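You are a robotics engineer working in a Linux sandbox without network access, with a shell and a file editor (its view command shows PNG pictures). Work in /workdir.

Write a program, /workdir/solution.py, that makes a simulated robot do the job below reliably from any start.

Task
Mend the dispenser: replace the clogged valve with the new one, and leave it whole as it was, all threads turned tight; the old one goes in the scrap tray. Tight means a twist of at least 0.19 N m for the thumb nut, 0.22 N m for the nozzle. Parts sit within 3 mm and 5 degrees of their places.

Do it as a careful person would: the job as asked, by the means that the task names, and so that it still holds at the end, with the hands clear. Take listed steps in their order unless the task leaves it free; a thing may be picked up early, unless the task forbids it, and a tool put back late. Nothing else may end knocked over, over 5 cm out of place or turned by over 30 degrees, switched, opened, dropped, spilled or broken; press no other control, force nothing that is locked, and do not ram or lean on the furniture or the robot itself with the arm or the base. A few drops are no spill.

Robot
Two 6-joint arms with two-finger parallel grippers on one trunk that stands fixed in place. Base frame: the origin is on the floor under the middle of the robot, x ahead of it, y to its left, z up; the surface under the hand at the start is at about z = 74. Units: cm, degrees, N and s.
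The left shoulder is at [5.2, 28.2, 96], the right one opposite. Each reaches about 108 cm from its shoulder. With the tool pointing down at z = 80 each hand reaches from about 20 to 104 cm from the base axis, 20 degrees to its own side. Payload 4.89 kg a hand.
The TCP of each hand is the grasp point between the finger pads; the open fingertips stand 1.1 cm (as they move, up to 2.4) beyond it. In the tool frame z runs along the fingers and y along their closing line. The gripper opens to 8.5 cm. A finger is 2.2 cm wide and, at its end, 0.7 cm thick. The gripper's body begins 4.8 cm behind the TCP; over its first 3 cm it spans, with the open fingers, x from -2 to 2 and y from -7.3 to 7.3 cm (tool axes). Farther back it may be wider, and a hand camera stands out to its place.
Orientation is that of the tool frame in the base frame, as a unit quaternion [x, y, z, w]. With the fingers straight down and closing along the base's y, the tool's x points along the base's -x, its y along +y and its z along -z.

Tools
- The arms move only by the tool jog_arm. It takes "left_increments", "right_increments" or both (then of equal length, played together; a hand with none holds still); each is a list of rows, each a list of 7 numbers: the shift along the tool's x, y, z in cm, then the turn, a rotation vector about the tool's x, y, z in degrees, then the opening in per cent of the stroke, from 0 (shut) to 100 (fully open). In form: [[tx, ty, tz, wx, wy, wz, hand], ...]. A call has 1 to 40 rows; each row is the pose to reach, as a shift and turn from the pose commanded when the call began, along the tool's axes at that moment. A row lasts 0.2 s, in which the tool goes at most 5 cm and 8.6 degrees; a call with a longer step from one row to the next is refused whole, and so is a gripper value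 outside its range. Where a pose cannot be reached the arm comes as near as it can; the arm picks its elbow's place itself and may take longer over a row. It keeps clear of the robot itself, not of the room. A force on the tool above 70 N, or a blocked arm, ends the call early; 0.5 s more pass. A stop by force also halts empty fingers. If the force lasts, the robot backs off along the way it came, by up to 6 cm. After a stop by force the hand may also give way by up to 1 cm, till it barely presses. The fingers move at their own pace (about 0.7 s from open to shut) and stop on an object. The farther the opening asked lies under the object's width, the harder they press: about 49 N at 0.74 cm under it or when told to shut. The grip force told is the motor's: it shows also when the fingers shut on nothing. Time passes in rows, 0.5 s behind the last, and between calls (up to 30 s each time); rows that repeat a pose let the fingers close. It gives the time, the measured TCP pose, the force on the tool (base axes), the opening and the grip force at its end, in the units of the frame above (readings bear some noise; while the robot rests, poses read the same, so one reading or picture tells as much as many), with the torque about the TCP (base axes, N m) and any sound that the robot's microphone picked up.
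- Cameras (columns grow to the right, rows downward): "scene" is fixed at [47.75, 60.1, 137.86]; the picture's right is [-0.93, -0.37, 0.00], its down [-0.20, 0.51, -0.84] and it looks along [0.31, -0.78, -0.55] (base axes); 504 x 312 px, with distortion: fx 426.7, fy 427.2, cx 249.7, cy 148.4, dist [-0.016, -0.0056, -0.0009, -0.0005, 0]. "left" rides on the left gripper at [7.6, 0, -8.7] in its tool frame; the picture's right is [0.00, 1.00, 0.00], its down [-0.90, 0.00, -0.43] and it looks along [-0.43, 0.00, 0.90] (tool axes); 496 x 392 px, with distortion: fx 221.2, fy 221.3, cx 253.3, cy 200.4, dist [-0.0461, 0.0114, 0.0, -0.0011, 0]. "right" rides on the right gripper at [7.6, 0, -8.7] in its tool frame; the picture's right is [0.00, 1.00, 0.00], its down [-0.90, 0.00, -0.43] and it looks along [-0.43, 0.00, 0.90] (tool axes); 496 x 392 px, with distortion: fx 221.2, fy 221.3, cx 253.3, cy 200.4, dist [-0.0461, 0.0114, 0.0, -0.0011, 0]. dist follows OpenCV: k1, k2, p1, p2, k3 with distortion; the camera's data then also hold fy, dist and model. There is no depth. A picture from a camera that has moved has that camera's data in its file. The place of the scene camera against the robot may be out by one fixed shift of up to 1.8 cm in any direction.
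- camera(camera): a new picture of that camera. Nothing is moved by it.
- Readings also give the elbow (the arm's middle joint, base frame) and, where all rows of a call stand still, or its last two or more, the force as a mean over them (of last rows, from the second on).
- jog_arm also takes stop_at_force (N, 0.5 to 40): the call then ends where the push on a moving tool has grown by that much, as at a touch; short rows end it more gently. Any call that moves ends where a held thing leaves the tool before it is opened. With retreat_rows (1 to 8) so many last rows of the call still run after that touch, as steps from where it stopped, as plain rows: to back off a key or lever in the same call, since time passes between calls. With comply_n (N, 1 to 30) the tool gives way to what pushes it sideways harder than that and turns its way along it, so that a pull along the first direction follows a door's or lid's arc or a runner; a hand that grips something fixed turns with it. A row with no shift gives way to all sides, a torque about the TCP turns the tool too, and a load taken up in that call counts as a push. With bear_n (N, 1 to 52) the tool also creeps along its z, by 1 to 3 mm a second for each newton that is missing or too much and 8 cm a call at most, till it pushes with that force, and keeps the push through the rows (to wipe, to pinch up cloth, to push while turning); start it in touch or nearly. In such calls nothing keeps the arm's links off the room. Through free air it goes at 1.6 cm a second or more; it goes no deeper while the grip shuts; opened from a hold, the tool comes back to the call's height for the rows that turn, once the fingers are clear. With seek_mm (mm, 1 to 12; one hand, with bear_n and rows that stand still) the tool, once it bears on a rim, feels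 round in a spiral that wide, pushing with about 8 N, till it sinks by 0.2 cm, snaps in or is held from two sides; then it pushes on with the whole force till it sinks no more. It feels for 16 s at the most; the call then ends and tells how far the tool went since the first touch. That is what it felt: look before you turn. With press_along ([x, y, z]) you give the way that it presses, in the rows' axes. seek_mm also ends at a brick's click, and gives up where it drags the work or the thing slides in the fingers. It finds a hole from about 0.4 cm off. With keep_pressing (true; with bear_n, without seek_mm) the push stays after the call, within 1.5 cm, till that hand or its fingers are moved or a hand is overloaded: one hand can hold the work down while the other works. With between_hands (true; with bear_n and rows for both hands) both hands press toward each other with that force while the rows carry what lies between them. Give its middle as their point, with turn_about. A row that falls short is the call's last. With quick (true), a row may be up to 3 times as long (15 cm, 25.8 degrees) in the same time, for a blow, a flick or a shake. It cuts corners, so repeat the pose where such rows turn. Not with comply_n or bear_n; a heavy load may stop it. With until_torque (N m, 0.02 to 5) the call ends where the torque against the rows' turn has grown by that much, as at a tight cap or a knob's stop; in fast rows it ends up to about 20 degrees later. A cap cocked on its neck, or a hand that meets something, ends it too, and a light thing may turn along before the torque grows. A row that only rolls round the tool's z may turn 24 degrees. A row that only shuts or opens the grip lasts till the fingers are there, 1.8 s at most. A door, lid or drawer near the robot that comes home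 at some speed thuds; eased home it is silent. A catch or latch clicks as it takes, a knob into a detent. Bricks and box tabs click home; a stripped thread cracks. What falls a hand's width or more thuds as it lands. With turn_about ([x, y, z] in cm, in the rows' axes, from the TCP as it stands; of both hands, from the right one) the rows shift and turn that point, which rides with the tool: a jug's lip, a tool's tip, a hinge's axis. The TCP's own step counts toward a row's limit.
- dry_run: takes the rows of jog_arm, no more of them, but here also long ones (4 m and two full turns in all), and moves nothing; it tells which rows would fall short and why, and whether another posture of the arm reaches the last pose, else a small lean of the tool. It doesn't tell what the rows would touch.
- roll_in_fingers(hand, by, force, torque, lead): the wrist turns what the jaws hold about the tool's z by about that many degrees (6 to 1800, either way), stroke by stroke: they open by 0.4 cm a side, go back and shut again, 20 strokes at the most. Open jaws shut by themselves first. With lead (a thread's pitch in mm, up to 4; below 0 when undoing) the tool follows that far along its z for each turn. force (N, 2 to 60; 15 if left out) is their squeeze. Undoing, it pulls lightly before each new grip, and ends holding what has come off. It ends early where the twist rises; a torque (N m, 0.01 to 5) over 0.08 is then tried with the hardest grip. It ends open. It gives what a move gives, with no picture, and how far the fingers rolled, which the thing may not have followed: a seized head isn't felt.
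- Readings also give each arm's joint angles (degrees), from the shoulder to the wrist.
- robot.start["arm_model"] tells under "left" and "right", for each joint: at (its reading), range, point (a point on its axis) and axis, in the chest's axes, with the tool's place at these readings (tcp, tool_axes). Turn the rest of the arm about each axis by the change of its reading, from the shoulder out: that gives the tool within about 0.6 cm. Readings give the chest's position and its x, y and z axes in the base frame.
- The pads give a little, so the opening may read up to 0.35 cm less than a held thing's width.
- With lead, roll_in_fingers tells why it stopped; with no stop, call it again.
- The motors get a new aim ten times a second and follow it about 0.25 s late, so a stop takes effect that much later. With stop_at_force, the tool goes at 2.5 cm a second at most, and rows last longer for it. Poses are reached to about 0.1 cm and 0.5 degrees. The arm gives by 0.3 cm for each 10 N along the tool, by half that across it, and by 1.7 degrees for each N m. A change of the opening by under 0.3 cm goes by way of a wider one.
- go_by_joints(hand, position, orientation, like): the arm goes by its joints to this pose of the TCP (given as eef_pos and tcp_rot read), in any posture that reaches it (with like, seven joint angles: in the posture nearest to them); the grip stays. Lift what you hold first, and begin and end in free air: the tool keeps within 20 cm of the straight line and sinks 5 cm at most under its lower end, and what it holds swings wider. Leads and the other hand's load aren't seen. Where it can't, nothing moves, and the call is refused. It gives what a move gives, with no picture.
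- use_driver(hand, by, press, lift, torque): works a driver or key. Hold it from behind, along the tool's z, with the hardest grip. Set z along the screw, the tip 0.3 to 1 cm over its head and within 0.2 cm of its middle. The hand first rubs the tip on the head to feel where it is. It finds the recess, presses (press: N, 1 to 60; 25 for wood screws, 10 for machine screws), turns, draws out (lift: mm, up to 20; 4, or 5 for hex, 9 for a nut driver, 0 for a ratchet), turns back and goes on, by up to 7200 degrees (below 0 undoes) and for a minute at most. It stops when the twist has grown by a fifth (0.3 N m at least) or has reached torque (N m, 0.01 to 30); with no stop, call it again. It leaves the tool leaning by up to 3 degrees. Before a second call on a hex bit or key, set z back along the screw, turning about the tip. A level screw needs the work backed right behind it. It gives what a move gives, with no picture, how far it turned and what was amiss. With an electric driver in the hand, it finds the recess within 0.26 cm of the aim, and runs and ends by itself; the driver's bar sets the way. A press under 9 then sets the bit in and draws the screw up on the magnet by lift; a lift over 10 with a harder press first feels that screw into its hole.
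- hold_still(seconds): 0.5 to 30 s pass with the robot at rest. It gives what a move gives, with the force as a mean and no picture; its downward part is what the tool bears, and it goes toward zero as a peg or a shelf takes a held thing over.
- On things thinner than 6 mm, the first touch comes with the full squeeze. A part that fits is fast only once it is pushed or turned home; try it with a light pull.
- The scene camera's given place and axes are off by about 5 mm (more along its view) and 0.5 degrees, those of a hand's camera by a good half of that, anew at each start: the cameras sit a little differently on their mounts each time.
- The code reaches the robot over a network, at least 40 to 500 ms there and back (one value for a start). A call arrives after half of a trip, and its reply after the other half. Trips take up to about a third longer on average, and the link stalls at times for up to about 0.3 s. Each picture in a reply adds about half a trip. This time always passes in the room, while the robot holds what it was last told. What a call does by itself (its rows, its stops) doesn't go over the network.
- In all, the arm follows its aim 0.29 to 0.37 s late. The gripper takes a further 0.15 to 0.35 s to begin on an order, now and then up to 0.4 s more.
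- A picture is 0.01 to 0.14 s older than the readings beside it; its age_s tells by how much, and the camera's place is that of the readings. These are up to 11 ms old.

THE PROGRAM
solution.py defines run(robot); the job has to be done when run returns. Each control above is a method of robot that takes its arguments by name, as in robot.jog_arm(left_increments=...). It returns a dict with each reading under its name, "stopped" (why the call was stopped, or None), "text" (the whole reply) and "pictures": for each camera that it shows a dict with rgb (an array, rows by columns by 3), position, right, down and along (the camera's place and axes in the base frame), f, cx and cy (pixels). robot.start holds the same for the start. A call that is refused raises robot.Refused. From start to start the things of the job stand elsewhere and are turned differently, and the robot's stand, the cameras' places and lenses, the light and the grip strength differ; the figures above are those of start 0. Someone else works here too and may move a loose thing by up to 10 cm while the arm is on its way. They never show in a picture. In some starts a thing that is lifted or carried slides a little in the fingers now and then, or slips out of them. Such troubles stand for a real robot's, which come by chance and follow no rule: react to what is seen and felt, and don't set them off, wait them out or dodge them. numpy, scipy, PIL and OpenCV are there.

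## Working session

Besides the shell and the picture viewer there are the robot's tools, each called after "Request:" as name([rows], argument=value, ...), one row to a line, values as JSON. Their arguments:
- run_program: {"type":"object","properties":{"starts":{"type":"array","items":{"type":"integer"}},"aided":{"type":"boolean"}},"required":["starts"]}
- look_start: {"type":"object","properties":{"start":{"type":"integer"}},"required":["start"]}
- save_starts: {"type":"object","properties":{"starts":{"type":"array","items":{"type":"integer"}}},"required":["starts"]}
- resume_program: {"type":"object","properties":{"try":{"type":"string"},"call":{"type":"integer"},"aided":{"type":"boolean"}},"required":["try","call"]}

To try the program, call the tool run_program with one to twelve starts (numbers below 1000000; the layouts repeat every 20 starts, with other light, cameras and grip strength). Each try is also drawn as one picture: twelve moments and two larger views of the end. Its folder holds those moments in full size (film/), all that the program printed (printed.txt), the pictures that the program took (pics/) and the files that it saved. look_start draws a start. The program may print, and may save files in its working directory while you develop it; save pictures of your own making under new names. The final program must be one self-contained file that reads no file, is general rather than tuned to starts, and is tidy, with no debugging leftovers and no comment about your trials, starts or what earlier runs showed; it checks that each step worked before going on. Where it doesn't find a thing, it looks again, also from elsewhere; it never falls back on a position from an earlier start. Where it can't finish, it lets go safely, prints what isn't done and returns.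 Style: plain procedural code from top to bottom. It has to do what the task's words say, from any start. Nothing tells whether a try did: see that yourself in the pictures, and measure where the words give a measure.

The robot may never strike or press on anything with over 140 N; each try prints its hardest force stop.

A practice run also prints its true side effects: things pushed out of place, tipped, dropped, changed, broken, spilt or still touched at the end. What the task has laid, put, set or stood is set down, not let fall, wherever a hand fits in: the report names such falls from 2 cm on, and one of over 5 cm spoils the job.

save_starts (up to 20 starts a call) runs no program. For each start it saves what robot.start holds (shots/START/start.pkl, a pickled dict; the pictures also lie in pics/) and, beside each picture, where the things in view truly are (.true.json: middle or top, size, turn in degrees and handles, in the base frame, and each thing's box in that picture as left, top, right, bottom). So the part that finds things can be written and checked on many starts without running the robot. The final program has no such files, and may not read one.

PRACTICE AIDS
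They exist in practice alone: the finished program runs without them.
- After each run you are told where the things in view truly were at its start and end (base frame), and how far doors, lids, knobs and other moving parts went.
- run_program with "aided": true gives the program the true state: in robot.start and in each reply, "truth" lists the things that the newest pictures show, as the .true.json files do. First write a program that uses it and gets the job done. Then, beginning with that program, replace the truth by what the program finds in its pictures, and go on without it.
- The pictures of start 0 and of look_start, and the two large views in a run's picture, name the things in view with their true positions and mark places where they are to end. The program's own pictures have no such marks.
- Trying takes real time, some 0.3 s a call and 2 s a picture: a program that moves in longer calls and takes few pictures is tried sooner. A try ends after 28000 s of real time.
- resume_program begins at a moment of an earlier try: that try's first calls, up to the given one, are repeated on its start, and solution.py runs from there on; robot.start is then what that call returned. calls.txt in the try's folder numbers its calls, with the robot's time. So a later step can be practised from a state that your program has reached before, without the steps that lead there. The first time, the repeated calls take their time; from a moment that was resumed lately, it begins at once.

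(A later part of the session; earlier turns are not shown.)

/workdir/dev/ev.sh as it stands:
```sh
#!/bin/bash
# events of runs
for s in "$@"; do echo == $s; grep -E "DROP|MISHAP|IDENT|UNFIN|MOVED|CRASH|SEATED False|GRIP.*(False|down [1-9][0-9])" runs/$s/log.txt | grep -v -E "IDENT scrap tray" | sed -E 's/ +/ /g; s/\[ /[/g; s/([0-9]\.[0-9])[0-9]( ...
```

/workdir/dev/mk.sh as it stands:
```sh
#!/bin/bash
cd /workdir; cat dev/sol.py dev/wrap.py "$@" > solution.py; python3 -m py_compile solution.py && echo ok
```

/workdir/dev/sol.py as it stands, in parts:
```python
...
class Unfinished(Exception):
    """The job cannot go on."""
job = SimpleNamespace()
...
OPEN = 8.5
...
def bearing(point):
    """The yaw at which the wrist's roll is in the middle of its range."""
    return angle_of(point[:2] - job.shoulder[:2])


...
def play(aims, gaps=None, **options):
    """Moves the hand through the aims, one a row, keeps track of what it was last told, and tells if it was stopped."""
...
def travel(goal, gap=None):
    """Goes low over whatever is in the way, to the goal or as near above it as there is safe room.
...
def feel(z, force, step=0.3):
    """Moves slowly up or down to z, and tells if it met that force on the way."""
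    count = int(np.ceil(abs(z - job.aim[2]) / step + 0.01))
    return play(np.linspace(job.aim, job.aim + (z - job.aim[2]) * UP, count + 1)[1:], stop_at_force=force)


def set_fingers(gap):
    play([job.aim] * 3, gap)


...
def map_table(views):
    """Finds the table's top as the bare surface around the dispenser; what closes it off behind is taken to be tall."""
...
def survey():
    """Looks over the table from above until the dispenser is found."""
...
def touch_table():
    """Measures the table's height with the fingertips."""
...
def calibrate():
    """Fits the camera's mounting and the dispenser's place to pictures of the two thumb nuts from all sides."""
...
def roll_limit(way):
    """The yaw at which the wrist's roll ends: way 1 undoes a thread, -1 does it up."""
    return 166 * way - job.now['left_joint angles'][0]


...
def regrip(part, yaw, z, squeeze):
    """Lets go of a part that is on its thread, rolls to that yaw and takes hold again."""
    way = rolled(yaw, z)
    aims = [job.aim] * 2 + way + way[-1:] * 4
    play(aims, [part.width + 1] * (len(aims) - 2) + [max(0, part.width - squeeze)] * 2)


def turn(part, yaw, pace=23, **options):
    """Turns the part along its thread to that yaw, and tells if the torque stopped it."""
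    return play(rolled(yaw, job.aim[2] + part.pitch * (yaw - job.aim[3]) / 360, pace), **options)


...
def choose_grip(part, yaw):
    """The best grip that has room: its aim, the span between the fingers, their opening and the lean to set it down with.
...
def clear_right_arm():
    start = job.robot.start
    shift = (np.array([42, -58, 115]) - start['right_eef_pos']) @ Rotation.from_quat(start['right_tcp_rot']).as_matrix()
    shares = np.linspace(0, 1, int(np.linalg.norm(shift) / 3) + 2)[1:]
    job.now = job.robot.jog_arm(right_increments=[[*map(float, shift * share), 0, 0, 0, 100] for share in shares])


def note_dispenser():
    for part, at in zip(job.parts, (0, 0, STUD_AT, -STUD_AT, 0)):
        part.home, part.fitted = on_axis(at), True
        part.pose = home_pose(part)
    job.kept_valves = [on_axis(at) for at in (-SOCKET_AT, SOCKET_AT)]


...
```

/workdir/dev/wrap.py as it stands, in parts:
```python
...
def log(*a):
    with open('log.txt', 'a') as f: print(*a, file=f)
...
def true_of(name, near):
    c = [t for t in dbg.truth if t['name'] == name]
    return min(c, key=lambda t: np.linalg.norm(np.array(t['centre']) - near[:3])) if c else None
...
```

Request:
run_program(starts=[112,113,114,115,116,117], aided=true)

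```text
start 112: the program ran to its end; ended at 951 s after 326 calls; force stops 0; side effects: none; picture: runs/021_start112/film.png
truly, at the start (base frame, cm): new valve middle [80.6, 19.5, 76.1], turned -111.0 degrees; clamp plate middle [58.0, 0.0, 82.0], turned -90.0 degrees; thumb nut middle [58.0, 6.4, 83.1], turned -90.0 degrees; thumb nut middle [58.0, -6.4, 83.1], turned -90.0 degrees; nozzle middle [58.0, 0.0, 85.3], turned -90.0 degrees; scrap top [59.0, -18.3, 74.4], turned -103.0 degrees; yellow plug middle [61.0, -43.1, 74.9], turned 0.0 degrees; red plug middle [54.5, -43.1, 74.9], turned 0.0 degrees; scrap tray middle [59.0, -18.3, 75.4], turned -103.0 degrees; brown plug middle [48.0, -43.1, 74.9], turned 0.0 degrees; leaflet middle [81.3, -7.8, 87.3], turned -88.0 degrees; green plug middle [41.5, -43.1, 74.9], turned 0.0 degrees
truly, at the end (base frame, cm): clamp plate middle [58.0, 0.0, 82.0], turned -90.0 degrees; thumb nut middle [58.0, 6.4, 83.1], turned 174.0 degrees; thumb nut middle [58.0, -6.4, 83.1], turned 177.0 degrees; nozzle middle [58.0, 0.0, 85.3], turned -51.0 degrees; clogged valve middle [59.1, -18.2, 76.5], turned -40.0 degrees; scrap top [59.0, -18.3, 74.4], turned -103.0 degrees; scrap tray middle [59.0, -18.3, 75.4], turned -103.0 degrees; leaflet middle [81.3, -7.8, 87.3], turned -88.0 degrees; green plug middle [41.5, -43.1, 74.9], turned 0.0 degrees; brown plug middle [48.0, -43.1, 74.9], turned 0.0 degrees; red plug middle [54.5, -43.1, 74.9], turned 0.0 degrees
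The valve is replaced, and the dispenser is whole and tight.

start 113: the program ran to its end; ended at 987 s after 326 calls; force stops 0; side effects: none; picture: runs/021_start113/film.png
truly, at the start (base frame, cm): new valve middle [50.4, 16.0, 76.1], turned 115.0 degrees; clamp plate middle [58.0, 5.0, 82.0], turned -90.0 degrees; thumb nut middle [58.0, 11.4, 83.1], turned -90.0 degrees; thumb nut middle [58.0, -1.4, 83.1], turned -90.0 degrees; nozzle middle [58.0, 5.0, 85.3], turned -90.0 degrees; scrap top [58.5, -15.1, 74.4], turned -57.0 degrees; scrap tray middle [58.5, -15.1, 75.4], turned -57.0 degrees; yellow plug middle [61.0, -38.1, 74.9], turned 0.0 degrees; red plug middle [54.5, -38.1, 74.9], turned 0.0 degrees; brown plug middle [48.0, -38.1, 74.9], turned 0.0 degrees; leaflet middle [86.9, 8.0, 87.3], turned -84.0 degrees; green plug middle [41.5, -38.1, 74.9], turned 0.0 degrees
truly, at the end (base frame, cm): clamp plate middle [58.0, 5.0, 82.0], turned -90.0 degrees; thumb nut middle [58.0, 11.4, 83.1], turned -179.0 degrees; thumb nut middle [58.0, -1.4, 83.1], turned 170.0 degrees; nozzle middle [58.0, 5.0, 85.3], turned -45.0 degrees; clogged valve middle [58.5, -15.2, 76.5], turned -57.0 degrees; scrap top [58.5, -15.1, 74.4], turned -57.0 degrees; scrap tray middle [58.5, -15.1, 75.4], turned -57.0 degrees; leaflet middle [86.9, 8.0, 87.3], turned -84.0 degrees; green plug middle [41.5, -38.1, 74.9], turned 0.0 degrees; brown plug middle [48.0, -38.1, 74.9], turned 0.0 degrees
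The valve is replaced, and the dispenser is whole and tight.

start 114: the program ran to its end; ended at 1003 s after 343 calls; force stops 0; side effects: none; picture: runs/021_start114/film.png
truly, at the start (base frame, cm): new valve middle [74.8, -12.2, 76.1], turned -89.0 degrees; clamp plate middle [63.0, 0.0, 82.0], turned -90.0 degrees; thumb nut middle [63.0, 6.4, 83.1], turned -90.0 degrees; thumb nut middle [63.0, -6.4, 83.1], turned -90.0 degrees; nozzle middle [63.0, 0.0, 85.3], turned -90.0 degrees; scrap top [66.5, -25.0, 74.4], turned -108.0 degrees; scrap tray middle [66.5, -25.0, 75.4], turned -108.0 degrees; brown plug middle [53.0, -43.1, 74.9], turned 0.0 degrees; green plug middle [46.5, -43.1, 74.9], turned 0.0 degrees; red plug middle [59.5, -43.1, 74.9], turned 0.0 degrees
truly, at the end (base frame, cm): clamp plate middle [63.0, 0.0, 82.0], turned -90.0 degrees; thumb nut middle [63.0, 6.4, 83.1], turned -173.0 degrees; thumb nut middle [63.0, -6.4, 83.1], turned 142.0 degrees; nozzle middle [63.0, 0.0, 85.3], turned -41.0 degrees; clogged valve middle [66.8, -25.0, 76.5], turned -41.0 degrees; scrap top [66.5, -25.0, 74.4], turned -108.0 degrees; scrap tray middle [66.5, -25.0, 75.4], turned -108.0 degrees; leaflet middle [90.3, 7.9, 87.3], turned -86.0 degrees; green plug middle [46.5, -43.1, 74.9], turned 0.0 degrees; brown plug middle [53.0, -43.1, 74.9], turned 0.0 degrees
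The valve is replaced, and the dispenser is whole and tight.

start 115: the program ran to its end; ended at 928 s after 332 calls; force stops 0; side effects: none; picture: runs/021_start115/film.png
truly, at the start (base frame, cm): new valve middle [65.1, 20.6, 76.1], turned -40.0 degrees; clamp plate middle [58.0, 5.0, 82.0], turned -90.0 degrees; thumb nut middle [58.0, 11.4, 83.1], turned -90.0 degrees; thumb nut middle [58.0, -1.4, 83.1], turned -90.0 degrees; nozzle middle [58.0, 5.0, 85.3], turned -90.0 degrees; scrap top [57.8, -17.3, 74.4], turned -90.0 degrees; scrap tray middle [57.8, -17.3, 75.4], turned -90.0 degrees; red plug middle [54.5, -38.1, 74.9], turned 0.0 degrees; brown plug middle [48.0, -38.1, 74.9], turned 0.0 degrees; yellow plug middle [61.0, -38.1, 74.9], turned 0.0 degrees; green plug middle [41.5, -38.1, 74.9], turned 0.0 degrees
truly, at the end (base frame, cm): clamp plate middle [58.1, 5.0, 82.0], turned -90.0 degrees; thumb nut middle [58.0, 11.4, 83.1], turned 151.0 degrees; thumb nut middle [58.0, -1.4, 83.1], turned 172.0 degrees; nozzle middle [58.0, 5.0, 85.3], turned -45.0 degrees; clogged valve middle [57.9, -17.3, 76.5], turned -42.0 degrees; scrap top [57.8, -17.3, 74.4], turned -90.0 degrees; scrap tray middle [57.8, -17.3, 75.4], turned -90.0 degrees; leaflet middle [84.0, -5.4, 87.3], turned -81.0 degrees; green plug middle [41.5, -38.1, 74.9], turned 0.0 degrees; brown plug middle [48.0, -38.1, 74.9], turned 0.0 degrees
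The valve is replaced, and the dispenser is whole and tight.

start 116: the program ran to its end; ended at 1290 s after 417 calls; force stops 0; side effects: dh diffuser on the floor; picture: runs/021_start116/film.png
truly, at the start (base frame, cm): new valve middle [72.9, 18.8, 76.1], turned 133.0 degrees; clamp plate middle [63.0, -5.0, 82.0], turned -90.0 degrees; thumb nut middle [63.0, 1.4, 83.1], turned -90.0 degrees; thumb nut middle [63.0, -11.4, 83.1], turned -90.0 degrees; nozzle middle [63.0, -5.0, 85.3], turned -90.0 degrees; scrap top [71.9, -29.6, 74.4], turned -97.0 degrees; yellow plug middle [66.0, -48.1, 74.9], turned 0.0 degrees; scrap tray middle [71.9, -29.6, 75.4], turned -97.0 degrees; red plug middle [59.5, -48.1, 74.9], turned 0.0 degrees; brown plug middle [53.0, -48.1, 74.9], turned 0.0 degrees; green plug middle [46.5, -48.1, 74.9], turned 0.0 degrees; leaflet middle [89.8, -13.7, 87.3], turned -88.0 degrees
truly, at the end (base frame, cm): water valve middle [63.0, -8.2, 79.5], turned -90.0 degrees; new valve middle [63.0, -1.8, 79.5], turned 134.0 degrees; clamp plate middle [63.0, -5.1, 82.0], turned -90.0 degrees; thumb nut middle [63.0, 1.4, 83.1], turned -170.0 degrees; thumb nut middle [63.0, -11.4, 83.1], turned 156.0 degrees; nozzle middle [62.7, 10.9, 76.9], turned -175.0 degrees; clogged valve middle [73.0, -30.4, 76.5], turned -21.0 degrees; green plug middle [46.5, -48.1, 74.9], turned 0.0 degrees; leaflet middle [89.8, -13.7, 87.3], turned -88.0 degrees; brown plug middle [53.0, -48.1, 74.9], turned 0.0 degrees; red plug middle [59.5, -48.1, 74.9], turned 0.0 degrees
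Stopped, since the diffuser was not found. Not done: fitting the new valve and putting the dispenser together.

start 117: the program ran to its end; ended at 981 s after 326 calls; force stops 0; side effects: none; picture: runs/021_start117/film.png
truly, at the start (base frame, cm): new valve middle [76.9, 20.8, 76.1], turned 95.0 degrees; clamp plate middle [68.0, 5.0, 82.0], turned -90.0 degrees; thumb nut middle [68.0, 11.4, 83.1], turned -90.0 degrees; thumb nut middle [68.0, -1.4, 83.1], turned -90.0 degrees; nozzle middle [68.0, 5.0, 85.3], turned -90.0 degrees; scrap top [66.1, -15.9, 74.4], turned -102.0 degrees; scrap tray middle [66.1, -15.9, 75.4], turned -102.0 degrees; green plug middle [51.5, -38.1, 74.9], turned 0.0 degrees; brown plug middle [58.0, -38.1, 74.9], turned 0.0 degrees; red plug middle [64.5, -38.1, 74.9], turned 0.0 degrees; yellow plug middle [71.0, -38.1, 74.9], turned 0.0 degrees
truly, at the end (base frame, cm): clamp plate middle [68.1, 5.0, 82.0], turned -90.0 degrees; thumb nut middle [68.0, 11.4, 83.1], turned -132.0 degrees; thumb nut middle [68.0, -1.4, 83.1], turned 170.0 degrees; nozzle middle [68.0, 5.0, 85.3], turned -42.0 degrees; clogged valve middle [66.1, -15.8, 76.5], turned -36.0 degrees; scrap top [66.1, -15.9, 74.4], turned -102.0 degrees; scrap tray middle [66.1, -15.9, 75.4], turned -102.0 degrees; leaflet middle [97.0, 8.8, 87.3], turned -102.0 degrees
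The valve is replaced, and the dispenser is whole and tight.
```

```bash
cd /workdir; grep -h TWIST runs/021_*/log.txt; dev/ev.sh 021_start11{2,3,4,5,6,7}; grep -B8 -A3 "MISHAP" runs/021_start116/log.txt | cut -c1-240 | head -40
```

```text
   TWIST thumb nut 0.05/0 0.03/0 0.23/0 0.25/-1 0.20/-1 0.20/-1 0.14/-2 0.20/-2 0.17/-2 0.25/-3 0.23/-3 0.15/-4 0.15/-4 0.24/-4 0.29/-5 0.18/-5
   TWIST thumb nut 0.09/0 0.16/0 0.09/0 0.20/-1 0.12/-1 0.14/-1 0.18/-1 0.19/-2 0.29/-2 0.10/-2 0.18/-3 0.14/-3 0.23/-4 0.16/-4 0.18/-4 0.12/-5
   TWIST nozzle -0.20/0 0.00/0 -0.03/0 0.19/0 0.21/0 0.30/0 0.25/0 0.31/0 0.30/0 0.25/-1 0.25/-1 0.19/-1 0.24/-1 0.24/-2 0.52/-2 0.47/-2
   TWIST thumb nut 0.10/0 0.06/0 0.18/0 0.18/0 0.27/-1 0.13/-1 0.25/-1 0.24/-2 0.20/-2 0.16/-2 0.24/-2 0.25/-3 0.10/-3 0.27/-4 0.10/-4 0.30/-4
   TWIST thumb nut 0.02/0 0.14/0 0.16/0 0.17/-1 0.15/-1 0.12/-1 0.23/-2 0.16/-2 0.23/-3 0.09/-3 0.25/-3 0.18/-4 0.22/-4 0.26/-4 0.19/-5 0.28/-5
   TWIST nozzle -0.06/0 0.17/0 0.14/0 0.28/0 0.30/-1 0.29/-1 0.28/-1 0.23/-1 0.33/-1 0.27/-2 0.27/-2 0.29/-2 0.28/-2 0.61/-3
   TWIST thumb nut -0.01/0 0.14/0 0.19/0 0.25/-1 0.13/-1 0.22/-1 0.17/-2 0.21/-2 0.21/-2 0.20/-3 0.23/-3 0.23/-3 0.23/-4 0.25/-4 0.28/-5 0.19/-5
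   TWIST thumb nut 0.00/0 0.19/0 0.12/0 0.20/0 0.23/-1 0.14/-1 0.21/-1 0.19/-2 0.25/-2 0.16/-2 0.26/-3 0.23/-3 0.28/-3 0.20/-4 0.25/-4 0.28/-4
   TWIST nozzle -0.07/0 -0.12/0 0.24/0 0.18/0 0.32/0 0.16/0 0.37/-1 0.25/-1 0.32/-1 0.33/-1 0.36/-2 0.35/-2 0.45/-2 0.52/-2 0.35/-3 0.55/-3
   TWIST thumb nut 0.04/0 0.11/0 0.09/0 0.19/0 0.23/-1 0.14/-1 0.25/-1 0.15/-1 0.29/-2 0.23/-2 0.15/-2 0.19/-3 0.17/-3 0.13/-3 0.26/-4 0.26/-4
   TWIST thumb nut 0.00/0 0.12/-1 0.18/-1 0.22/-1 0.20/-2 0.21/-2 0.22/-2 0.14/-3 0.28/-3 0.22/-3 0.19/-4 0.18/-4 0.20/-5 0.14/-5 0.23/-5 0.16/-5
   TWIST nozzle -0.11/0 0.19/0 -0.02/0 0.19/0 0.13/0 0.20/0 0.27/0 0.20/-1 0.21/-1 0.22/-1 0.34/-1 0.26/-1 0.37/-2 0.31/-2 0.14/-2 0.47/-2
   TWIST thumb nut 0.08/0 0.02/0 0.07/0 0.23/-1 0.14/-1 0.16/-1 0.23/-2 0.19/-2 0.15/-2 0.25/-3 0.21/-3 0.25/-4 0.15/-4 0.29/-4 0.17/-5 0.21/-5
   TWIST thumb nut 0.03/1 0.10/0 0.18/0 0.15/0 0.15/-1 0.16/-1 0.15/-1 0.19/-2 0.12/-2 0.21/-2 0.17/-3 0.30/-3 0.16/-3 0.24/-4 0.14/-4 0.27/-4
   TWIST thumb nut -0.01/0 0.07/0 0.10/0 0.06/-1 0.20/-1 0.17/-1 0.24/-2 0.20/-2 0.21/-2 0.10/-3 0.26/-3 0.16/-3 0.25/-4 0.23/-4 0.17/-4 0.16/-5
   TWIST thumb nut 0.02/0 0.08/0 0.17/0 0.25/-1 0.10/-1 0.26/-1 0.08/-2 0.16/-2 0.23/-2 0.24/-3 0.22/-3 0.25/-3 0.23/-4 0.15/-4 0.25/-5 0.19/-5
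   TWIST nozzle -0.15/0 -0.19/0 0.28/0 0.17/0 0.17/0 0.17/0 0.07/0 0.27/0 0.09/0 0.32/-1 0.23/-1 0.37/-1 0.12/-1 0.39/-1 0.31/-2 0.40/-2
== 021_start112
 IDENT new valve [80.6 19.3 76. -152.8 0. ] 1.12 | [80.6, 19.5, 76.1] y-111.0 t0
 IDENT clogged valve [59.0 -18.1 76.5 -134.1 0. ] 1.19 | [59.1, -18.2, 76.5] y-40.0 t0
== 021_start113
 IDENT new valve [50.4 16.0 76.0 -146.2 0. ] 1.24 | [50.4, 16.0, 76.1] y115.0 t0
 IDENT clogged valve [58.4 -15.2 76.4 11.5 0. ] 1.29 | [58.5, -15.2, 76.5] y-57.0 t0
== 021_start114
 IDENT new valve [74.8 -12.1 76.0 -29.7 0. ] 1.19 | [74.8, -12.2, 76.1] y-89.0 t0
 IDENT clogged valve [66.8 -25.0 76.5 -98.4 0. ] 1.25 | [66.8, -25.0, 76.5] y-41.0 t0
 MISHAP the fingers did not close on it
 IDENT thumb nut [75.8 17.0 74.7 -4.6 0. ] 1.40 | [75.9, 17.0, 74.7] y74.0 t0
== 021_start115
 IDENT new valve [65.1 20.6 76.0 177.8 0. ] 1.31 | [65.1, 20.6, 76.1] y-40.0 t0
 IDENT clogged valve [57.8 -17.2 76.4 -33.5 0. ] 1.30 | [57.9, -17.3, 76.5] y-42.0 t0
== 021_start116
 IDENT new valve [72.9 18.8 76.0 -150.7 0. ] 1.20 | [72.9, 18.8, 76.1] y133.0 t0
 IDENT clogged valve [72.9 -30.4 76.4 84.9 0. ] 1.10 | [73.0, -30.4, 76.5] y-21.0 t0
 slip
 IDENT diffuser [63.3 -5.0 83.7 -5.1 90. ] 0.23 | None
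 IDENT diffuser [80.3 5.07 75.4 256.3 90. ] 0.35 | None
 IDENT diffuser [62.7 11.6 74.7 -105.2 0. ] 0.33 | None
 IDENT diffuser [70.6 -4.8 75.3 372.9 90. ] 0.12 | None
 IDENT diffuser [62.2 7.51 75.3 89.7 90. ] 0.27 | None
 IDENT diffuser [67.3 3.52 75.2 178.0 90. ] 0.29 | None
 IDENT diffuser [60.4 13.0 75.3 147.4 90. ] 0.17 | None
 IDENT diffuser [61.1 -14. 75.4 265.5 90. ] 0.33 | None
 IDENT diffuser [62.9 11.6 75.0 57.7 13.9] 0.26 | None
 IDENT diffuser [62.8 11.5 74.8 150.5 0. ] 0.33 | None
 IDENT diffuser [59.3 1.27 75.3 361.0 90. ] 0.26 | None
 IDENT diffuser [63.3 4.19 75.9 271.7 90. ] 0.25 | None
 IDENT diffuser [62.9 11.5 75.0 154.6 0. ] 0.36 | None
 IDENT diffuser [82.9 -2.1 75.3 -63.1 90. ] 0.21 | None
 IDENT diffuser [66.3 -14.0 75.2 202.3 90. ] 0.29 | None
 IDENT diffuser [66.3 -12.4 80.8 196.2 90. ] 0.14 | None
 IDENT diffuser [59.1 -14.1 75.8 357.1 90. ] 0.25 | None
 IDENT diffuser [59.4 -2.4 75.3 196.4 90. ] 0.18 | None
 IDENT diffuser [62.9 11.8 74.8 167.8 0. ] 0.34 | None
 UNFINISHED the diffuser was not found
== 021_start117
 IDENT new valve [76.9 20.8 76.0 -125.1 0. ] 1.10 | [76.9, 20.8, 76.1] y95.0 t0
 IDENT clogged valve [66.0 -15.7 76.5 -121.1 0. ] 1.20 | [66.1, -15.8, 76.5] y-36.0 t0
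278 PIC look<pick
   CONFIRM True diffuser [ 51.33  -3.44  74.92 121.9    0.  ] 0.96 | diffuser [51.2, -3.4, 74.9] y-104.0 t0
   GRIP diffuser [51.33 -3.44 76.44  0.17  0.  ] open 4.4 down 0 True
279 travel<pick 899.1 [51.34 -3.48 83.15] y0 l-0 j7 34 F [0.1, -0.7, 0.3] T 0.03 g 4.39   
280 feel<pick 903.1 [51.41 -3.44 76.53] y0 l-0 j7 33 F [-0.1, 0.3, -0.8] T 0.0 g 4.39   
281 set_fingers<pick 905.3 [51.41 -3.45 76.53] y0 l-0 j7 33 F [0.2, 0.0, 1.0] T -0.03 g 2.71   
282 feel<pick 906.7 [51.41 -3.47 77.18] y0 l-0 j7 33 F [-0.3, 0.1, -0.1] T -0.02 g 2.71   INHAND [ 0.21 -0.03  0.06] t0
283 travel<fit 909.9 [60.02 -4.8  89.78] y0 l-0 j7 30 F [-1.2, 0.6, -0.3] T 0.0 g 0.0 STOP row 12 : the held thing left the tool; the co ['heard: thud'] INHAND [34.8  19.19 75.35] t153
   MISHAP it slipped out of the fingers
284 set_fingers 911.5 [60.03 -4.7  89.7 ] y0 l-0 j7 30 F [-0.5, 0.1, 0.2] T 0.01 g 1.18   
285 travel<peer<candidates 914.0 [59.99 -4.83 96.8 ] y-30 l0 j7 -0 F [1.2, -0.4, 0.2] T 0.01 g 8.53   
286 PIC look<peer<candidates
```

```bash
cd /workdir && grep -E "tighten|TIGHT" runs/021_start112/log.txt | grep -v "^[0-9]* tighten<" | cut -c1-200 | head -60; head -c 1500 runs/021_start112/calls.txt; grep -m3 -i "torque" runs/021_start112/calls.txt | cut -c1-400
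```

```text
191 regrip<tighten<tighten 569.1 [58.05 -6.43 85.21] y-226 l0 j7 166 F [0.0, -0.4, 0.4] T -0.01 g 2.56   
192 turn<tighten<tighten 575.5 [58.02 -6.39 85.11] y-198 l-0 j7 -166 F [-0.2, -1.2, -0.4] T 0.01 g 2.52   
193 regrip<tighten<tighten 581.4 [58.03 -6.38 85.2 ] y-226 l0 j7 166 F [0.1, -0.4, 0.4] T -0.04 g 2.52   
194 turn<tighten<tighten 587.8 [58.01 -6.39 85.13] y-198 l-0 j7 -166 F [0.7, 0.6, -0.1] T 0.02 g 2.52   
195 regrip<tighten<tighten 593.7 [58.02 -6.4  85.17] y-226 l-0 j7 166 F [1.3, -0.1, -0.1] T -0.03 g 2.52   
196 turn<tighten<tighten 600.1 [58.01 -6.39 85.08] y-198 l-0 j7 -166 F [-0.4, 0.3, -0.3] T 0.0 g 2.52   
197 regrip<tighten<tighten 606.2 [58.05 -6.41 85.22] y-226 l-0 j7 166 F [-0.2, 0.0, -0.1] T 0.01 g 2.58   
198 turn<tighten<tighten 612.5 [58.03 -6.38 85.09] y-198 l-0 j7 -166 F [0.6, -1.0, 0.3] T -0.05 g 2.52   
199 regrip<tighten<tighten 619.0 [58.02 -6.39 85.26] y-226 l-0 j7 166 F [-1.0, -0.6, 0.2] T -0.03 g 2.57   
200 turn<tighten<tighten 625.4 [58.01 -6.38 85.14] y-198 l-0 j7 -166 F [-0.3, 0.6, -0.2] T 0.0 g 2.52   
201 regrip<tighten<tighten 631.8 [58.02 -6.38 85.25] y-226 l-0 j7 166 F [-0.2, 0.2, -0.2] T 0.0 g 2.57   
202 turn<tighten<tighten 636.0 [58.02 -6.39 85.2 ] y-56 l0 j7 -24 F [0.9, -0.6, 0.2] T -0.08 g 2.51 STOP row 18 : the torque grew by the amount asked;  
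203 regrip<tighten<tighten 639.1 [58.02 -6.39 85.2 ] y-56 l0 j7 -24 F [-0.6, 0.2, 0.2] T 0.04 g 2.51   
204 turn<tighten<tighten 644.9 [58.   -6.4  85.18] y-73 l0 j7 -41 F [0.2, -0.3, -0.1] T -0.04 g 2.51 STOP row 12 : the torque grew by the amount asked;  
   TIGHT thumb nut [58.0, -6.4, 83.1] y-177.0 t0
205 regrip<tighten<fit 647.9 [58.   -6.4  85.19] y-73 l0 j7 -41 F [-0.9, 1.6, 0.4] T 0.04 g 2.51   
239 regrip<tighten<tighten 716.3 [58.04  6.38 85.27] y-216 l-0 j7 166 F [2.0, 2.7, 2.5] T 0.0 g 2.57   
240 turn<tighten<tighten 722.6 [58.03  6.41 85.17] y-188 l0 j7 -166 F [2.1, 1.3, 2.3] T 0.03 g 2.57   
241 regrip<tighten<tighten 728.9 [58.02  6.41 85.21] y-216 l-0 j7 166 F [0.0, 0.3, -0.6] T 0.02 g 2.57   
242 turn<tighten<tighten 735.3 [58.01  6.42 85.12] y-188 l0 j7 -166 F [1.8, 1.2, -0.4] T 0.03 g 2.57   
243 regrip<tighten<tighten 741.3 [57.99  6.42 85.19] y-216 l-0 j7 166 F [2.8, 2.6, -1.1] T 0.02 g 2.52   
244 turn<tighten<tighten 747.7 [57.97  6.41 85.11] y-188 l-0 j7 -166 F [0.0, 0.2, 0.0] T 0.05 g 2.52   
245 regrip<tighten<tighten 753.6 [57.99  6.4  85.21] y-216 l-0 j7 166 F [3.1, 1.1, -0.1] T -0.04 g 2.52   
246 turn<tighten<tighten 759.9 [57.99  6.42 85.09] y-189 l0 j7 -167 F [3.1, 2.6, -0.7] T 0.05 g 2.52   
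247 regrip<tighten<tighten 765.8 [57.96  6.42 85.22] y-216 l-0 j7 166 F [0.2, 0.4, -0.1] T -0.04 g 2.52   
248 turn<tighten<tighten 772.1 [57.97  6.42 85.13] y-188 l0 j7 -166 F [-0.7, 0.9, -0.2] T -0.03 g 2.52   
249 regrip<tighten<tighten 778.7 [58.    6.4  85.23] y-216 l-0 j7 166 F [1.1, -0.6, -0.9] T -0.02 g 2.52   
250 turn<tighten<tighten 782.6 [57.97  6.44 85.19] y-30 l0 j7 -8 F [-1.1, 1.2, 1.2] T -0.09 g 2.52 STOP row 16 : the torque grew by the amount asked;  
251 regrip<tighten<tighten 785.3 [57.97  6.44 85.2 ] y-30 l0 j7 -8 F [0.2, 0.0, -0.2] T -0.01 g 2.52   
252 turn<tighten<tighten 791.2 [57.97  6.45 85.19] y-47 l0 j7 -25 F [-0.7, -0.3, 0.1] T -0.16 g 2.52 STOP row 13 : the torque grew by the amount asked;  
   TIGHT thumb nut [58.0, 6.4, 83.1] y179.0 t0
253 regrip<tighten<fit 794.5 [57.97  6.45 85.2 ] y-47 l0 j7 -24 F [0.0, 0.1, -0.3] T -0.02 g 2.52   
298 regrip<tighten<tighten 889.8 [58.02  0.   85.14] y-221 l-0 j7 166 F [-0.2, -0.4, 0.6] T -0.02 g 4.0   
299 turn<tighten<tighten 896.1 [58.02  0.03 85.  ] y-193 l0 j7 -166 F [0.0, 0.5, -0.2] T 0.0 g 3.98   
300 regrip<tighten<tighten 902.5 [58.03 -0.01 85.1 ] y-221 l-0 j7 166 F [-0.1, -0.1, -0.1] T 0.0 g 4.0   
301 turn<tighten<tighten 904.6 [58.02  0.09 85.1 ] y75 l-0 j7 102 F [-0.3, 2.7, 1.2] T -0.05 g 3.95 STOP row 8 : the torque grew by the amount asked;   
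302 regrip<tighten<tighten 908.3 [57.99 -0.04 85.12] y75 l-0 j7 102 F [0.0, 0.3, 0.3] T -0.04 g 3.95   
303 turn<tighten<tighten 912.2 [57.98 -0.03 85.12] y58 l-0 j7 86 F [-1.2, 1.6, 2.2] T -0.13 g 3.88 STOP row 13 : the torque grew by the amount asked;  
   TIGHT nozzle [58.0, 0.0, 85.3] y-49.0 t0
304 regrip<tighten<fit 915.3 [57.97 -0.03 85.23] y58 l-0 j7 86 F [-2.2, 1.4, 0.8] T -0.08 g 3.88   
1 3.1 s jog_arm
2 5.2 s jog_arm
3 5.4 s camera
4 9.5 s jog_arm
5 9.6 s camera
6 17.2 s jog_arm
7 20.3 s jog_arm
8 22.5 s jog_arm
9 26.6 s jog_arm
10 26.7 s camera
11 31.2 s jog_arm
12 31.3 s camera
13 35.4 s jog_arm
14 35.5 s camera
15 39.6 s jog_arm
16 39.8 s camera
17 43.9 s jog_arm
18 44.0 s camera
19 54.5 s jog_arm
20 54.6 s camera
21 58.3 s jog_arm
22 58.4 s camera
23 67.4 s jog_arm
24 67.5 s camera
25 74.3 s jog_arm
26 74.4 s camera
27 76.9 s jog_arm
28 77.1 s camera
29 80.0 s jog_arm
30 80.1 s camera
31 86.2 s jog_arm
32 89.9 s jog_arm
33 92.2 s jog_arm
34 94.0 s jog_arm
35 99.8 s jog_arm
36 103.7 s jog_arm
37 105.5 s jog_arm
38 111.7 s jog_arm
39 115.5 s jog_arm
40 117.2 s jog_arm
41 123.9 s jog_arm
42 127.7 s jog_arm
43 129.4 s jog_arm
44 130.7 s jog_arm
45 133.0 s jog_arm
46 137.5 s jog_arm
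47 140.0 s jog_arm
48 141.7 s jog_arm
49 144.3 s jog_arm
50 144.4 s camera
51 148.3 s jog_arm
52 151.2 s jog_arm
53 153.1 s jog_arm
54 155.8 s jog_arm
55 160.2 s jog_arm
56 162.7 s jog_arm
57 164.4 s jog_arm
58 167.0 s jog_arm
59 167.1 s camera
60 170.3 s jog_arm
61 172.2 s jog_arm
62 174.1 s jog_arm
63 175.8 s jog_arm
64 181.9 s jog_arm
65 185.7 s jog_arm
66 187.4 s jog_arm
67 194.2 s jog_arm
68 197.9 s jog_arm
69 199.7 s jog_arm
70 207.2 s jog_arm
71 211.0 s jog_arm
72 212.7 s jog_arm
73 219.9 s jog_arm
74 223.6 s jog_arm
75 225.3 s jog_arm
76 232.0 s jog_arm
77 235.8 s jog_arm
78 237.5 s jog_arm
79 245.0 s jog_arm
80 248.7 s jog_arm
81 250.4 s jog_arm
82 258.0 s jog_arm
83 261
```

View /workdir/runs/021_start116/film.png

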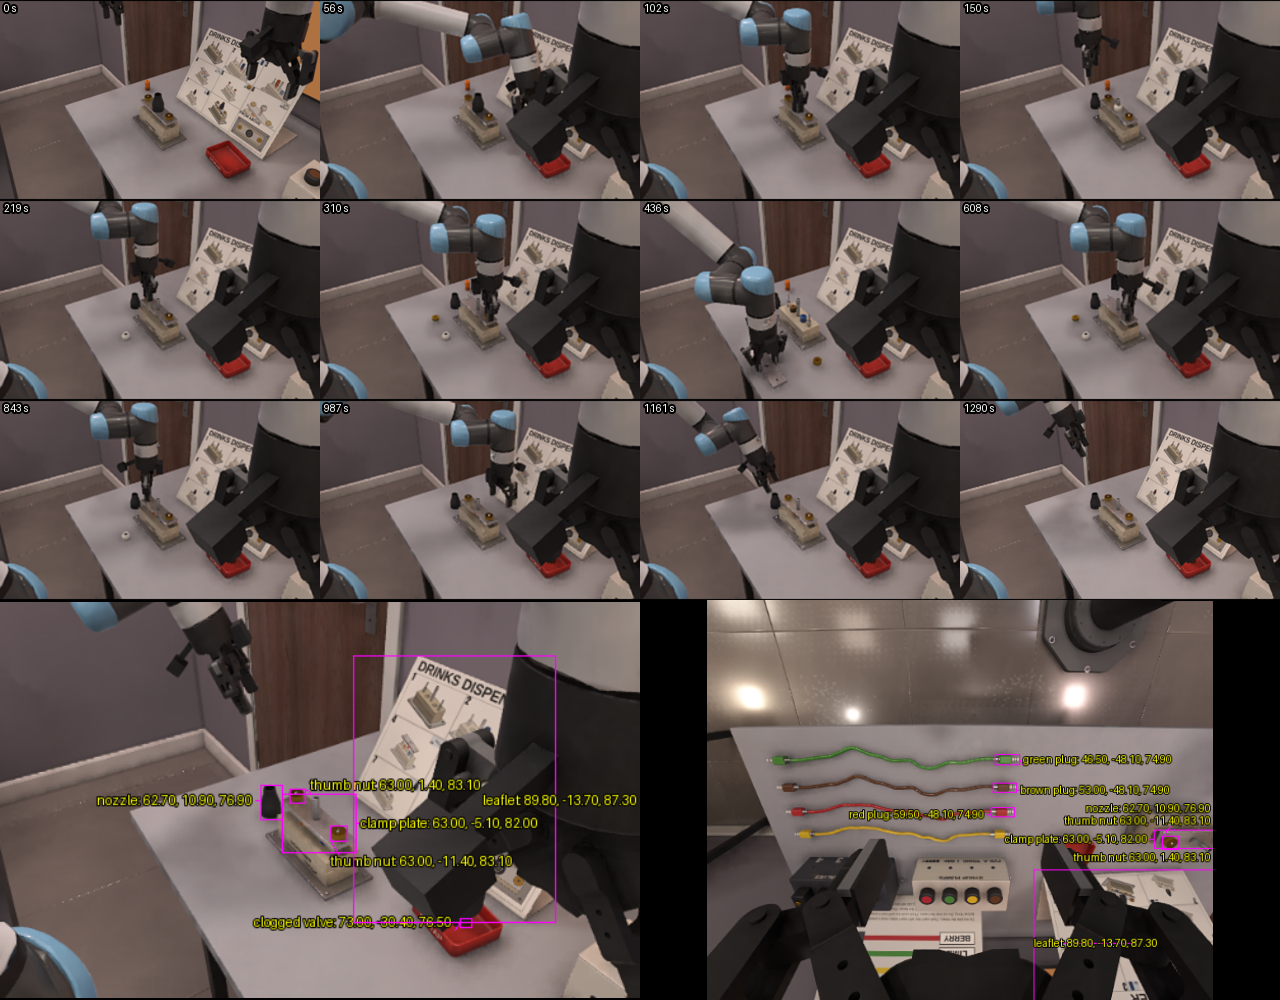

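```bash
cd /workdir && cat > dev/tw2.py <<'E'

# ======== practice: torque against angle
def curve(part, tag, step, count, most):
    out = []
    for k in range(count):
        play([job.aim - [0, 0, 0, step, 0]] * 2)
        T = [job.now['left_ft_torque'][2]]
        t = true_of(part.name, part.pose)
        out.append('%.0f:%.2f/%d' % (job.aim[3], T[0], t['yaw']))
        if 'heard' in job.now['text']: out.append(str([l for l in job.now['text'].split('\n') if 'heard' in l])); break
        if abs(T[0]) > most: break
    log('   CURVE', part.name, tag, ' '.join(out))
def take_stock():
    clear_right_arm(); views = survey(); map_table(views); note_dispenser(); touch_table(); calibrate(); note_dispenser()
    for part in (job.parts[2], job.parts[0]):
        grip = choose_grip(part, bearing(part.pose)); travel(grip.aim, grip.opening); feel(grip.aim[2], 5, 0.45); z = job.aim[2]
        regrip(part, roll_limit(1) - 130, z, OPEN)
        curve(part, 'initial', 1.5, 12, 0.6)
        turn(part, job.aim[3] + 120, 10)
        regrip(part, roll_limit(1), z, OPEN)
        curve(part, 'again', 3, 100, 1.6)
        for k in range(3): job.now = job.robot.hold_still(seconds=1); log('   TEXT', job.now['text']) if k == 0 else None
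        set_fingers(part.width + 1.5)
    raise Unfinished('test over')
E
dev/mk.sh dev/tw2.py
```

```text
ok
```

Request:
run_program(starts=[0,1], aided=true)

```text
start 0: the program ran to its end; ended at 345 s after 261 calls; force stops 0; side effects: none; picture: runs/022_start0/film.png
truly, at the start (base frame, cm): new valve middle [93.3, 17.1, 76.1], turned 40.0 degrees; clamp plate middle [73.0, 0.0, 82.0], turned -90.0 degrees; thumb nut middle [73.0, 6.4, 83.1], turned -90.0 degrees; thumb nut middle [73.0, -6.4, 83.1], turned -90.0 degrees; nozzle middle [73.0, 0.0, 85.3], turned -90.0 degrees; scrap top [82.8, -15.6, 74.4], turned -55.0 degrees; brown plug middle [63.0, -43.1, 74.9], turned 0.0 degrees; red plug middle [69.5, -43.1, 74.9], turned 0.0 degrees; green plug middle [56.5, -43.1, 74.9], turned 0.0 degrees; yellow plug middle [76.0, -43.1, 74.9], turned 0.0 degrees; scrap tray middle [82.8, -15.6, 75.4], turned -55.0 degrees
truly, at the end (base frame, cm): new valve middle [93.3, 17.1, 76.1], turned 40.0 degrees; clamp plate middle [73.0, 0.0, 82.0], turned -90.0 degrees; thumb nut middle [73.0, 6.4, 83.1], turned -127.0 degrees; thumb nut middle [73.0, -6.4, 83.1], turned -90.0 degrees; nozzle middle [73.0, 0.0, 85.3], turned -114.0 degrees; scrap top [82.8, -15.6, 74.4], turned -55.0 degrees; scrap tray middle [82.8, -15.6, 75.4], turned -55.0 degrees; leaflet middle [104.1, -10.0, 87.3], turned -99.0 degrees; green plug middle [56.5, -43.1, 74.9], turned 0.0 degrees
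Stopped, since test over. Not done: finding the things; taking the dispenser apart; putting the clogged valve in the scrap tray; fitting the new valve and putting the dispenser together.

start 1: the program ran to its end; ended at 375 s after 262 calls; force stops 0; side effects: none; picture: runs/022_start1/film.png
truly, at the start (base frame, cm): new valve middle [73.2, 25.3, 76.1], turned -159.0 degrees; clamp plate middle [73.0, 5.0, 82.0], turned -90.0 degrees; thumb nut middle [73.0, 11.4, 83.1], turned -90.0 degrees; thumb nut middle [73.0, -1.4, 83.1], turned -90.0 degrees; nozzle middle [73.0, 5.0, 85.3], turned -90.0 degrees; scrap top [85.1, -6.3, 74.4], turned -124.0 degrees; green plug middle [56.5, -38.1, 74.9], turned 0.0 degrees; brown plug middle [63.0, -38.1, 74.9], turned 0.0 degrees; red plug middle [69.5, -38.1, 74.9], turned 0.0 degrees; yellow plug middle [76.0, -38.1, 74.9], turned 0.0 degrees
truly, at the end (base frame, cm): new valve middle [73.2, 25.3, 76.1], turned -159.0 degrees; clamp plate middle [73.0, 5.0, 82.0], turned -90.0 degrees; thumb nut middle [73.0, 11.4, 83.1], turned -128.0 degrees; thumb nut middle [73.0, -1.4, 83.1], turned -90.0 degrees; nozzle middle [73.0, 5.0, 85.3], turned -115.0 degrees; scrap top [85.1, -6.3, 74.4], turned -124.0 degrees; scrap tray middle [85.1, -6.3, 75.4], turned -124.0 degrees; leaflet middle [105.3, -7.4, 87.3], turned -88.0 degrees
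Stopped, since test over. Not done: finding the things; taking the dispenser apart; putting the clogged valve in the scrap tray; fitting the new valve and putting the dispenser together.
```

```bash
cd /workdir && grep -h -A14 -E "CURVE|TEXT" runs/022_start0/log.txt | grep -v -E "^[0-9]+ " | cut -c1-1800; grep -h CURVE runs/022_start1/log.txt
```

```text
   CURVE thumb nut initial 17:0.08/-91 15:0.03/-93 14:0.04/-94 12:0.09/-95 11:0.07/-96 9:0.09/-97 8:0.12/-99 6:0.11/-100 5:0.14/-101 3:0.07/-102 2:0.17/-103 0:0.14/-105
--
   CURVE thumb nut again 145:0.00/12 142:0.00/9 139:-0.01/6 136:0.00/3 133:0.02/0 130:0.03/-3 127:0.01/-6 124:0.01/-9 121:0.03/-12 118:0.04/-15 115:0.03/-18 112:0.00/-21 109:0.02/-24 106:0.04/-27 103:0.01/-30 100:0.02/-33 97:0.00/-36 94:0.02/-39 91:0.03/-42 88:0.03/-45 85:0.05/-48 82:0.05/-51 79:-0.02/-54 76:0.02/-57 73:0.05/-60 70:0.03/-63 67:0.03/-66 64:0.01/-69 61:0.02/-72 58:0.04/-75 55:0.04/-78 52:0.03/-81 49:0.03/-84 46:0.05/-87 43:0.05/-90 40:0.11/-93 37:0.06/-96 34:0.11/-99 31:0.17/-102 28:0.19/-105 25:0.16/-108 22:0.19/-110 19:0.40/-113 16:0.31/-115 13:0.37/-117 10:0.44/-119 7:0.29/-119 4:0.34/-119 1:0.24/-120 -2:0.20/-120 -5:0.13/-120 -8:0.04/-120 -11:0.02/-120 -14:0.14/-120 -17:0.23/-120 -20:0.40/-120 -23:0.30/-121 -26:0.27/-121 -29:0.20/-121 -32:0.13/-121 -35:0.15/-121 -38:0.13/-121 -41:0.04/-121 -44:0.12/-121 -47:0.28/-122 -50:0.35/-122 -53:0.53/-122 -56:0.47/-122 -59:0.27/-123 -62:0.25/-123 -65:0.20/-123 -68:0.18/-123 -71:0.10/-123 -74:-0.03/-123 -77:0.16/-123 -80:0.31/-123 -83:0.51/-123 -86:0.30/-124 -89:0.36/-124 -92:0.32/-124 -95:0.21/-124 -98:0.22/-124 -101:0.12/-124 -104:0.03/-124 -107:0.07/-124 -110:0.20/-125 -113:0.40/-125 -116:0.42/-125 -119:0.34/-125 -122:0.30/-126 -125:0.22/-126 -128:0.23/-126 -131:0.16/-126 -134:0.05/-126 -137:-0.02/-126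 -140:0.13/-126 -143:0.31/-126 -146:0.51/-126 -149:0.32/-126 -152:0.36/-127
   TEXT t: 186.2
left_eef_pos: [73.04, 6.42, 85.09]
left_tcp_rot: [0.969, 0.246, 0.003, -0.001]
left_wrist_force: [1.2, 0.1, -0.2]
left_mean force: [0.23, 0.03, 0.23]
left_ft_torque: [0.21, 0.12, 0.17]
left_finger_gap: 2.58
left_finger_force: 48.7
left_joint angles: [17.9, 43.9, 0.0, 72.4, 116.5, 90.2, -133.6]
left_elbow: [33.79, 32.33, 126.56]
right_eef_pos: [41.96, -58.08, 114.98]
right_tcp_rot: [0.0, 1.0, 0.0, 0.0]
right_wrist_force: [0.6, -0.6, -0.5]
right_mean force: [0.2, -0.25, 0.05]
right_ft_torque: [-0.02, 0.0, 0.02]
--
   CURVE nozzle initial 12:-0.06/-92 11:-0.09/-93 9:-0.04/-95 8:0.21/-96 6:0.01/-98 5:0.23/-99 3:0.10/-100 2:0.14/-101 0:0.20/-103 -1:0.17/-104 -3:0.68/-105
--
   CURVE nozzle again 141:-0.01/10 138:0.00/7 135:0.03/4 132:-0.01/1 129:0.02/-2 126:0.05/-5 123:0.02/-8 120:-0.02/-11 117:0.02/-14 114:0.05/-17 111:0.04/-21 108:0.04/-23 105:0.05/-26 102:0.05/-30 99:0.03/-33 96:0.05/-36 93:0.00/-39 90:0.05/-42 87:0.05/-45 84:0.03/-48 81:0.05/-51 78:0.01/-54 75:0.02/-57 72:-0.04/-60 69:0.04/-63 66:0.00/-66 63:0.04/-70 60:0.07/-72 57:0.04/-76 54:0.01/-79 51:0.06/-82 48:0.03/-85 45:0.04/-88 42:0.06/-91 39:0.15/-94 36:0.24/-97 33:0.38/-100 30:0.31/-102 27:0.66/-105 24:0.58/-107 21:0.89/-109 18:0.39/-110 15:0.68/-110 12:0.61/-110 9:0.52/-110 6:0.41/-110 3:0.21/-110 -0:0.20/-110 -3:0.16/-110 -6:0.65/-110 -9:1.03/-110 -12:0.93/-111 -15:0.66/-112 -18:0.60/-112 -21:0.48/-112 -24:0.19/-112 -27:0.34/-112 -30:0.22/-112 -33:0.04/-112 -36:0.59/-112 -39:0.85/-112 -42:0.90/-112 -45:0.73/-112 -48:0.63/-112 -51:0.55/-112 -54:0.53/-112 -57:0.44/-112 -60:0.24/-112 -63:0.03/-112 -66:0.42/-112 -69:0.73/-112 -72:1.09/-113 -75:0.84/-113 -78:0.73/-113 -81:0.60/-113 -84:0.55/-113 -87:0.39/-113 -90:0.30/-113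 -93:0.04/-113 -96:0.43/-113 -99:0.72/-113 -102:1.03/-113 -105:0.74/-113 -108:0.42/-113 -111:0.60/-113 -114:0.51/-114 -117:0.40/-114 -120:0.32/-114 -123:0.16/-114 -126:0.06/-114 -129:0.39/-114 -132:0.85/-114 -135:0.90/-114 -138:0.71/-114 -141:0.66/-114 -144:0.15/-114 -147:0.45/-114 -150:0.19/-114 -153:0.07/-114 -156:0.01/-114
   TEXT t: 335.7
left_eef_pos: [72.99, 0.02, 85.07]
left_tcp_rot: [0.979, 0.204, -0.001, 0.0]
left_wrist_force: [-1.1, 1.0, 1.7]
left_mean force: [0.01, 0.15, 0.8]
left_ft_torque: [0.42, 0.32, -0.15]
left_finger_gap: 3.89
left_finger_force: 49.1
left_joint angles: [22.3, 48.3, 0.0, 64.2, 112.4, 90.0, -134.2]
left_elbow: [34.99, 29.52, 124.47]
right_eef_pos: [41.96, -58.08, 114.98]
right_tcp_rot: [0.0, 1.0, 0.0, 0.0]
right_wrist_force: [0.2, -0.1, -0.4]
right_mean force: [0.01, 0.03, 0.1]
right_ft_torque: [0.0, -0.05, 0.01]
   CURVE thumb nut initial 20:0.04/-91 19:0.08/-93 17:0.10/-94 16:0.13/-95 14:0.08/-96 13:0.04/-96 11:0.13/-96 10:0.09/-97 8:0.13/-99 7:0.12/-99 5:0.19/-101 4:0.18/-102
   CURVE thumb nut again 149:0.03/15 146:-0.02/12 143:0.03/9 140:-0.05/6 137:0.03/3 134:0.02/0 131:0.03/-3 128:0.02/-6 125:0.02/-9 122:0.05/-12 119:0.02/-15 116:0.01/-18 113:0.01/-21 110:0.02/-24 107:0.03/-27 104:0.02/-30 101:0.02/-33 98:0.03/-36 95:0.01/-39 92:0.03/-42 89:0.00/-45 86:0.04/-48 83:-0.02/-51 80:0.03/-54 77:0.02/-57 74:0.02/-60 71:0.02/-63 68:0.05/-66 65:0.04/-69 62:0.02/-72 59:0.04/-75 56:0.00/-78 53:0.02/-81 50:0.02/-84 47:0.05/-87 44:0.04/-90 41:0.05/-93 38:0.08/-96 35:0.11/-99 32:0.17/-102 29:0.20/-105 26:0.28/-107 23:0.26/-110 20:0.35/-113 17:0.31/-115 14:0.41/-116 11:0.49/-118 8:0.35/-118 5:0.35/-119 2:0.32/-119 -1:0.22/-119 -4:0.20/-119 -7:0.13/-119 -10:0.09/-119 -13:0.16/-119 -16:0.23/-120 -19:0.24/-120 -22:0.35/-120 -25:0.37/-121 -28:0.35/-121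 -31:0.32/-121 -34:0.20/-121 -37:0.20/-121 -40:0.07/-121 -43:0.08/-121 -46:0.22/-122 -49:0.31/-122 -52:0.45/-122 -55:0.40/-122 -58:0.39/-123 -61:0.31/-123 -64:0.29/-123 -67:0.23/-123 -70:0.20/-123 -73:0.16/-124 -76:0.12/-124 -79:0.25/-124 -82:0.30/-124 -85:0.42/-124 -88:0.43/-124 -91:0.36/-125 -94:0.29/-125 -97:0.25/-125 -100:0.25/-125 -103:0.16/-125 -106:0.09/-125 -109:0.20/-125 -112:0.31/-125 -115:0.45/-126 -118:0.45/-126 -121:0.34/-126 -124:0.38/-126 -127:0.29/-127 -130:0.26/-127 -133:0.21/-127 -136:0.15/-127 -139:0.12/-127 -142:0.18/-127 -145:0.41/-127 -148:0.45/-127
   CURVE nozzle initial 16:0.04/-92 14:0.01/-93 13:0.09/-94 11:0.06/-96 10:0.18/-97 8:0.21/-98 7:0.32/-99 5:0.20/-100 4:0.28/-101 2:0.34/-102 1:0.21/-103 -1:0.28/-104
   CURVE nozzle again 144:0.02/12 141:0.03/9 138:0.00/6 135:0.02/3 132:0.02/0 129:0.01/-4 126:0.03/-6 123:0.03/-10 120:0.03/-12 117:0.06/-16 114:0.04/-19 111:0.06/-22 108:0.01/-25 105:0.00/-28 102:0.00/-31 99:0.06/-34 96:0.03/-37 93:-0.07/-40 90:0.02/-43 87:-0.02/-46 84:0.02/-49 81:-0.03/-52 78:0.00/-55 75:0.04/-58 72:0.06/-61 69:-0.04/-64 66:0.06/-67 63:-0.02/-70 60:0.03/-73 57:0.03/-77 54:-0.01/-79 51:0.00/-82 48:0.01/-85 45:-0.02/-89 42:0.06/-91 39:0.16/-94 36:0.12/-97 33:0.40/-100 30:0.53/-102 27:0.62/-105 24:0.89/-107 21:0.88/-109 18:0.78/-109 15:0.54/-109 12:0.50/-109 9:0.60/-109 6:0.13/-109 3:0.37/-109 0:0.19/-109 -3:0.29/-109 -6:0.84/-109 -9:1.13/-110 -12:0.79/-112 -15:0.78/-112 -18:0.59/-112 -21:0.10/-112 -24:0.42/-112 -27:0.43/-112 -30:0.28/-112 -33:0.17/-112 -36:0.45/-112 -39:0.89/-112 -42:1.22/-112 -45:0.73/-112 -48:0.72/-113 -51:0.64/-113 -54:0.55/-113 -57:0.46/-113 -60:0.38/-113 -63:0.21/-113 -66:0.54/-113 -69:0.82/-113 -72:1.05/-113 -75:0.83/-113 -78:0.74/-113 -81:0.65/-113 -84:0.55/-113 -87:0.47/-113 -90:0.38/-113 -93:0.32/-113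 -96:0.18/-113 -99:0.75/-113 -102:1.01/-114 -105:0.52/-114 -108:0.77/-114 -111:0.77/-114 -114:0.54/-114 -117:0.51/-114 -120:0.46/-114 -123:0.34/-114 -126:0.12/-114 -129:0.56/-114 -132:0.82/-114 -135:0.60/-114 -138:0.83/-115 -141:0.70/-115 -144:0.55/-115 -147:0.52/-115 -150:0.40/-115 -153:0.34/-115
```

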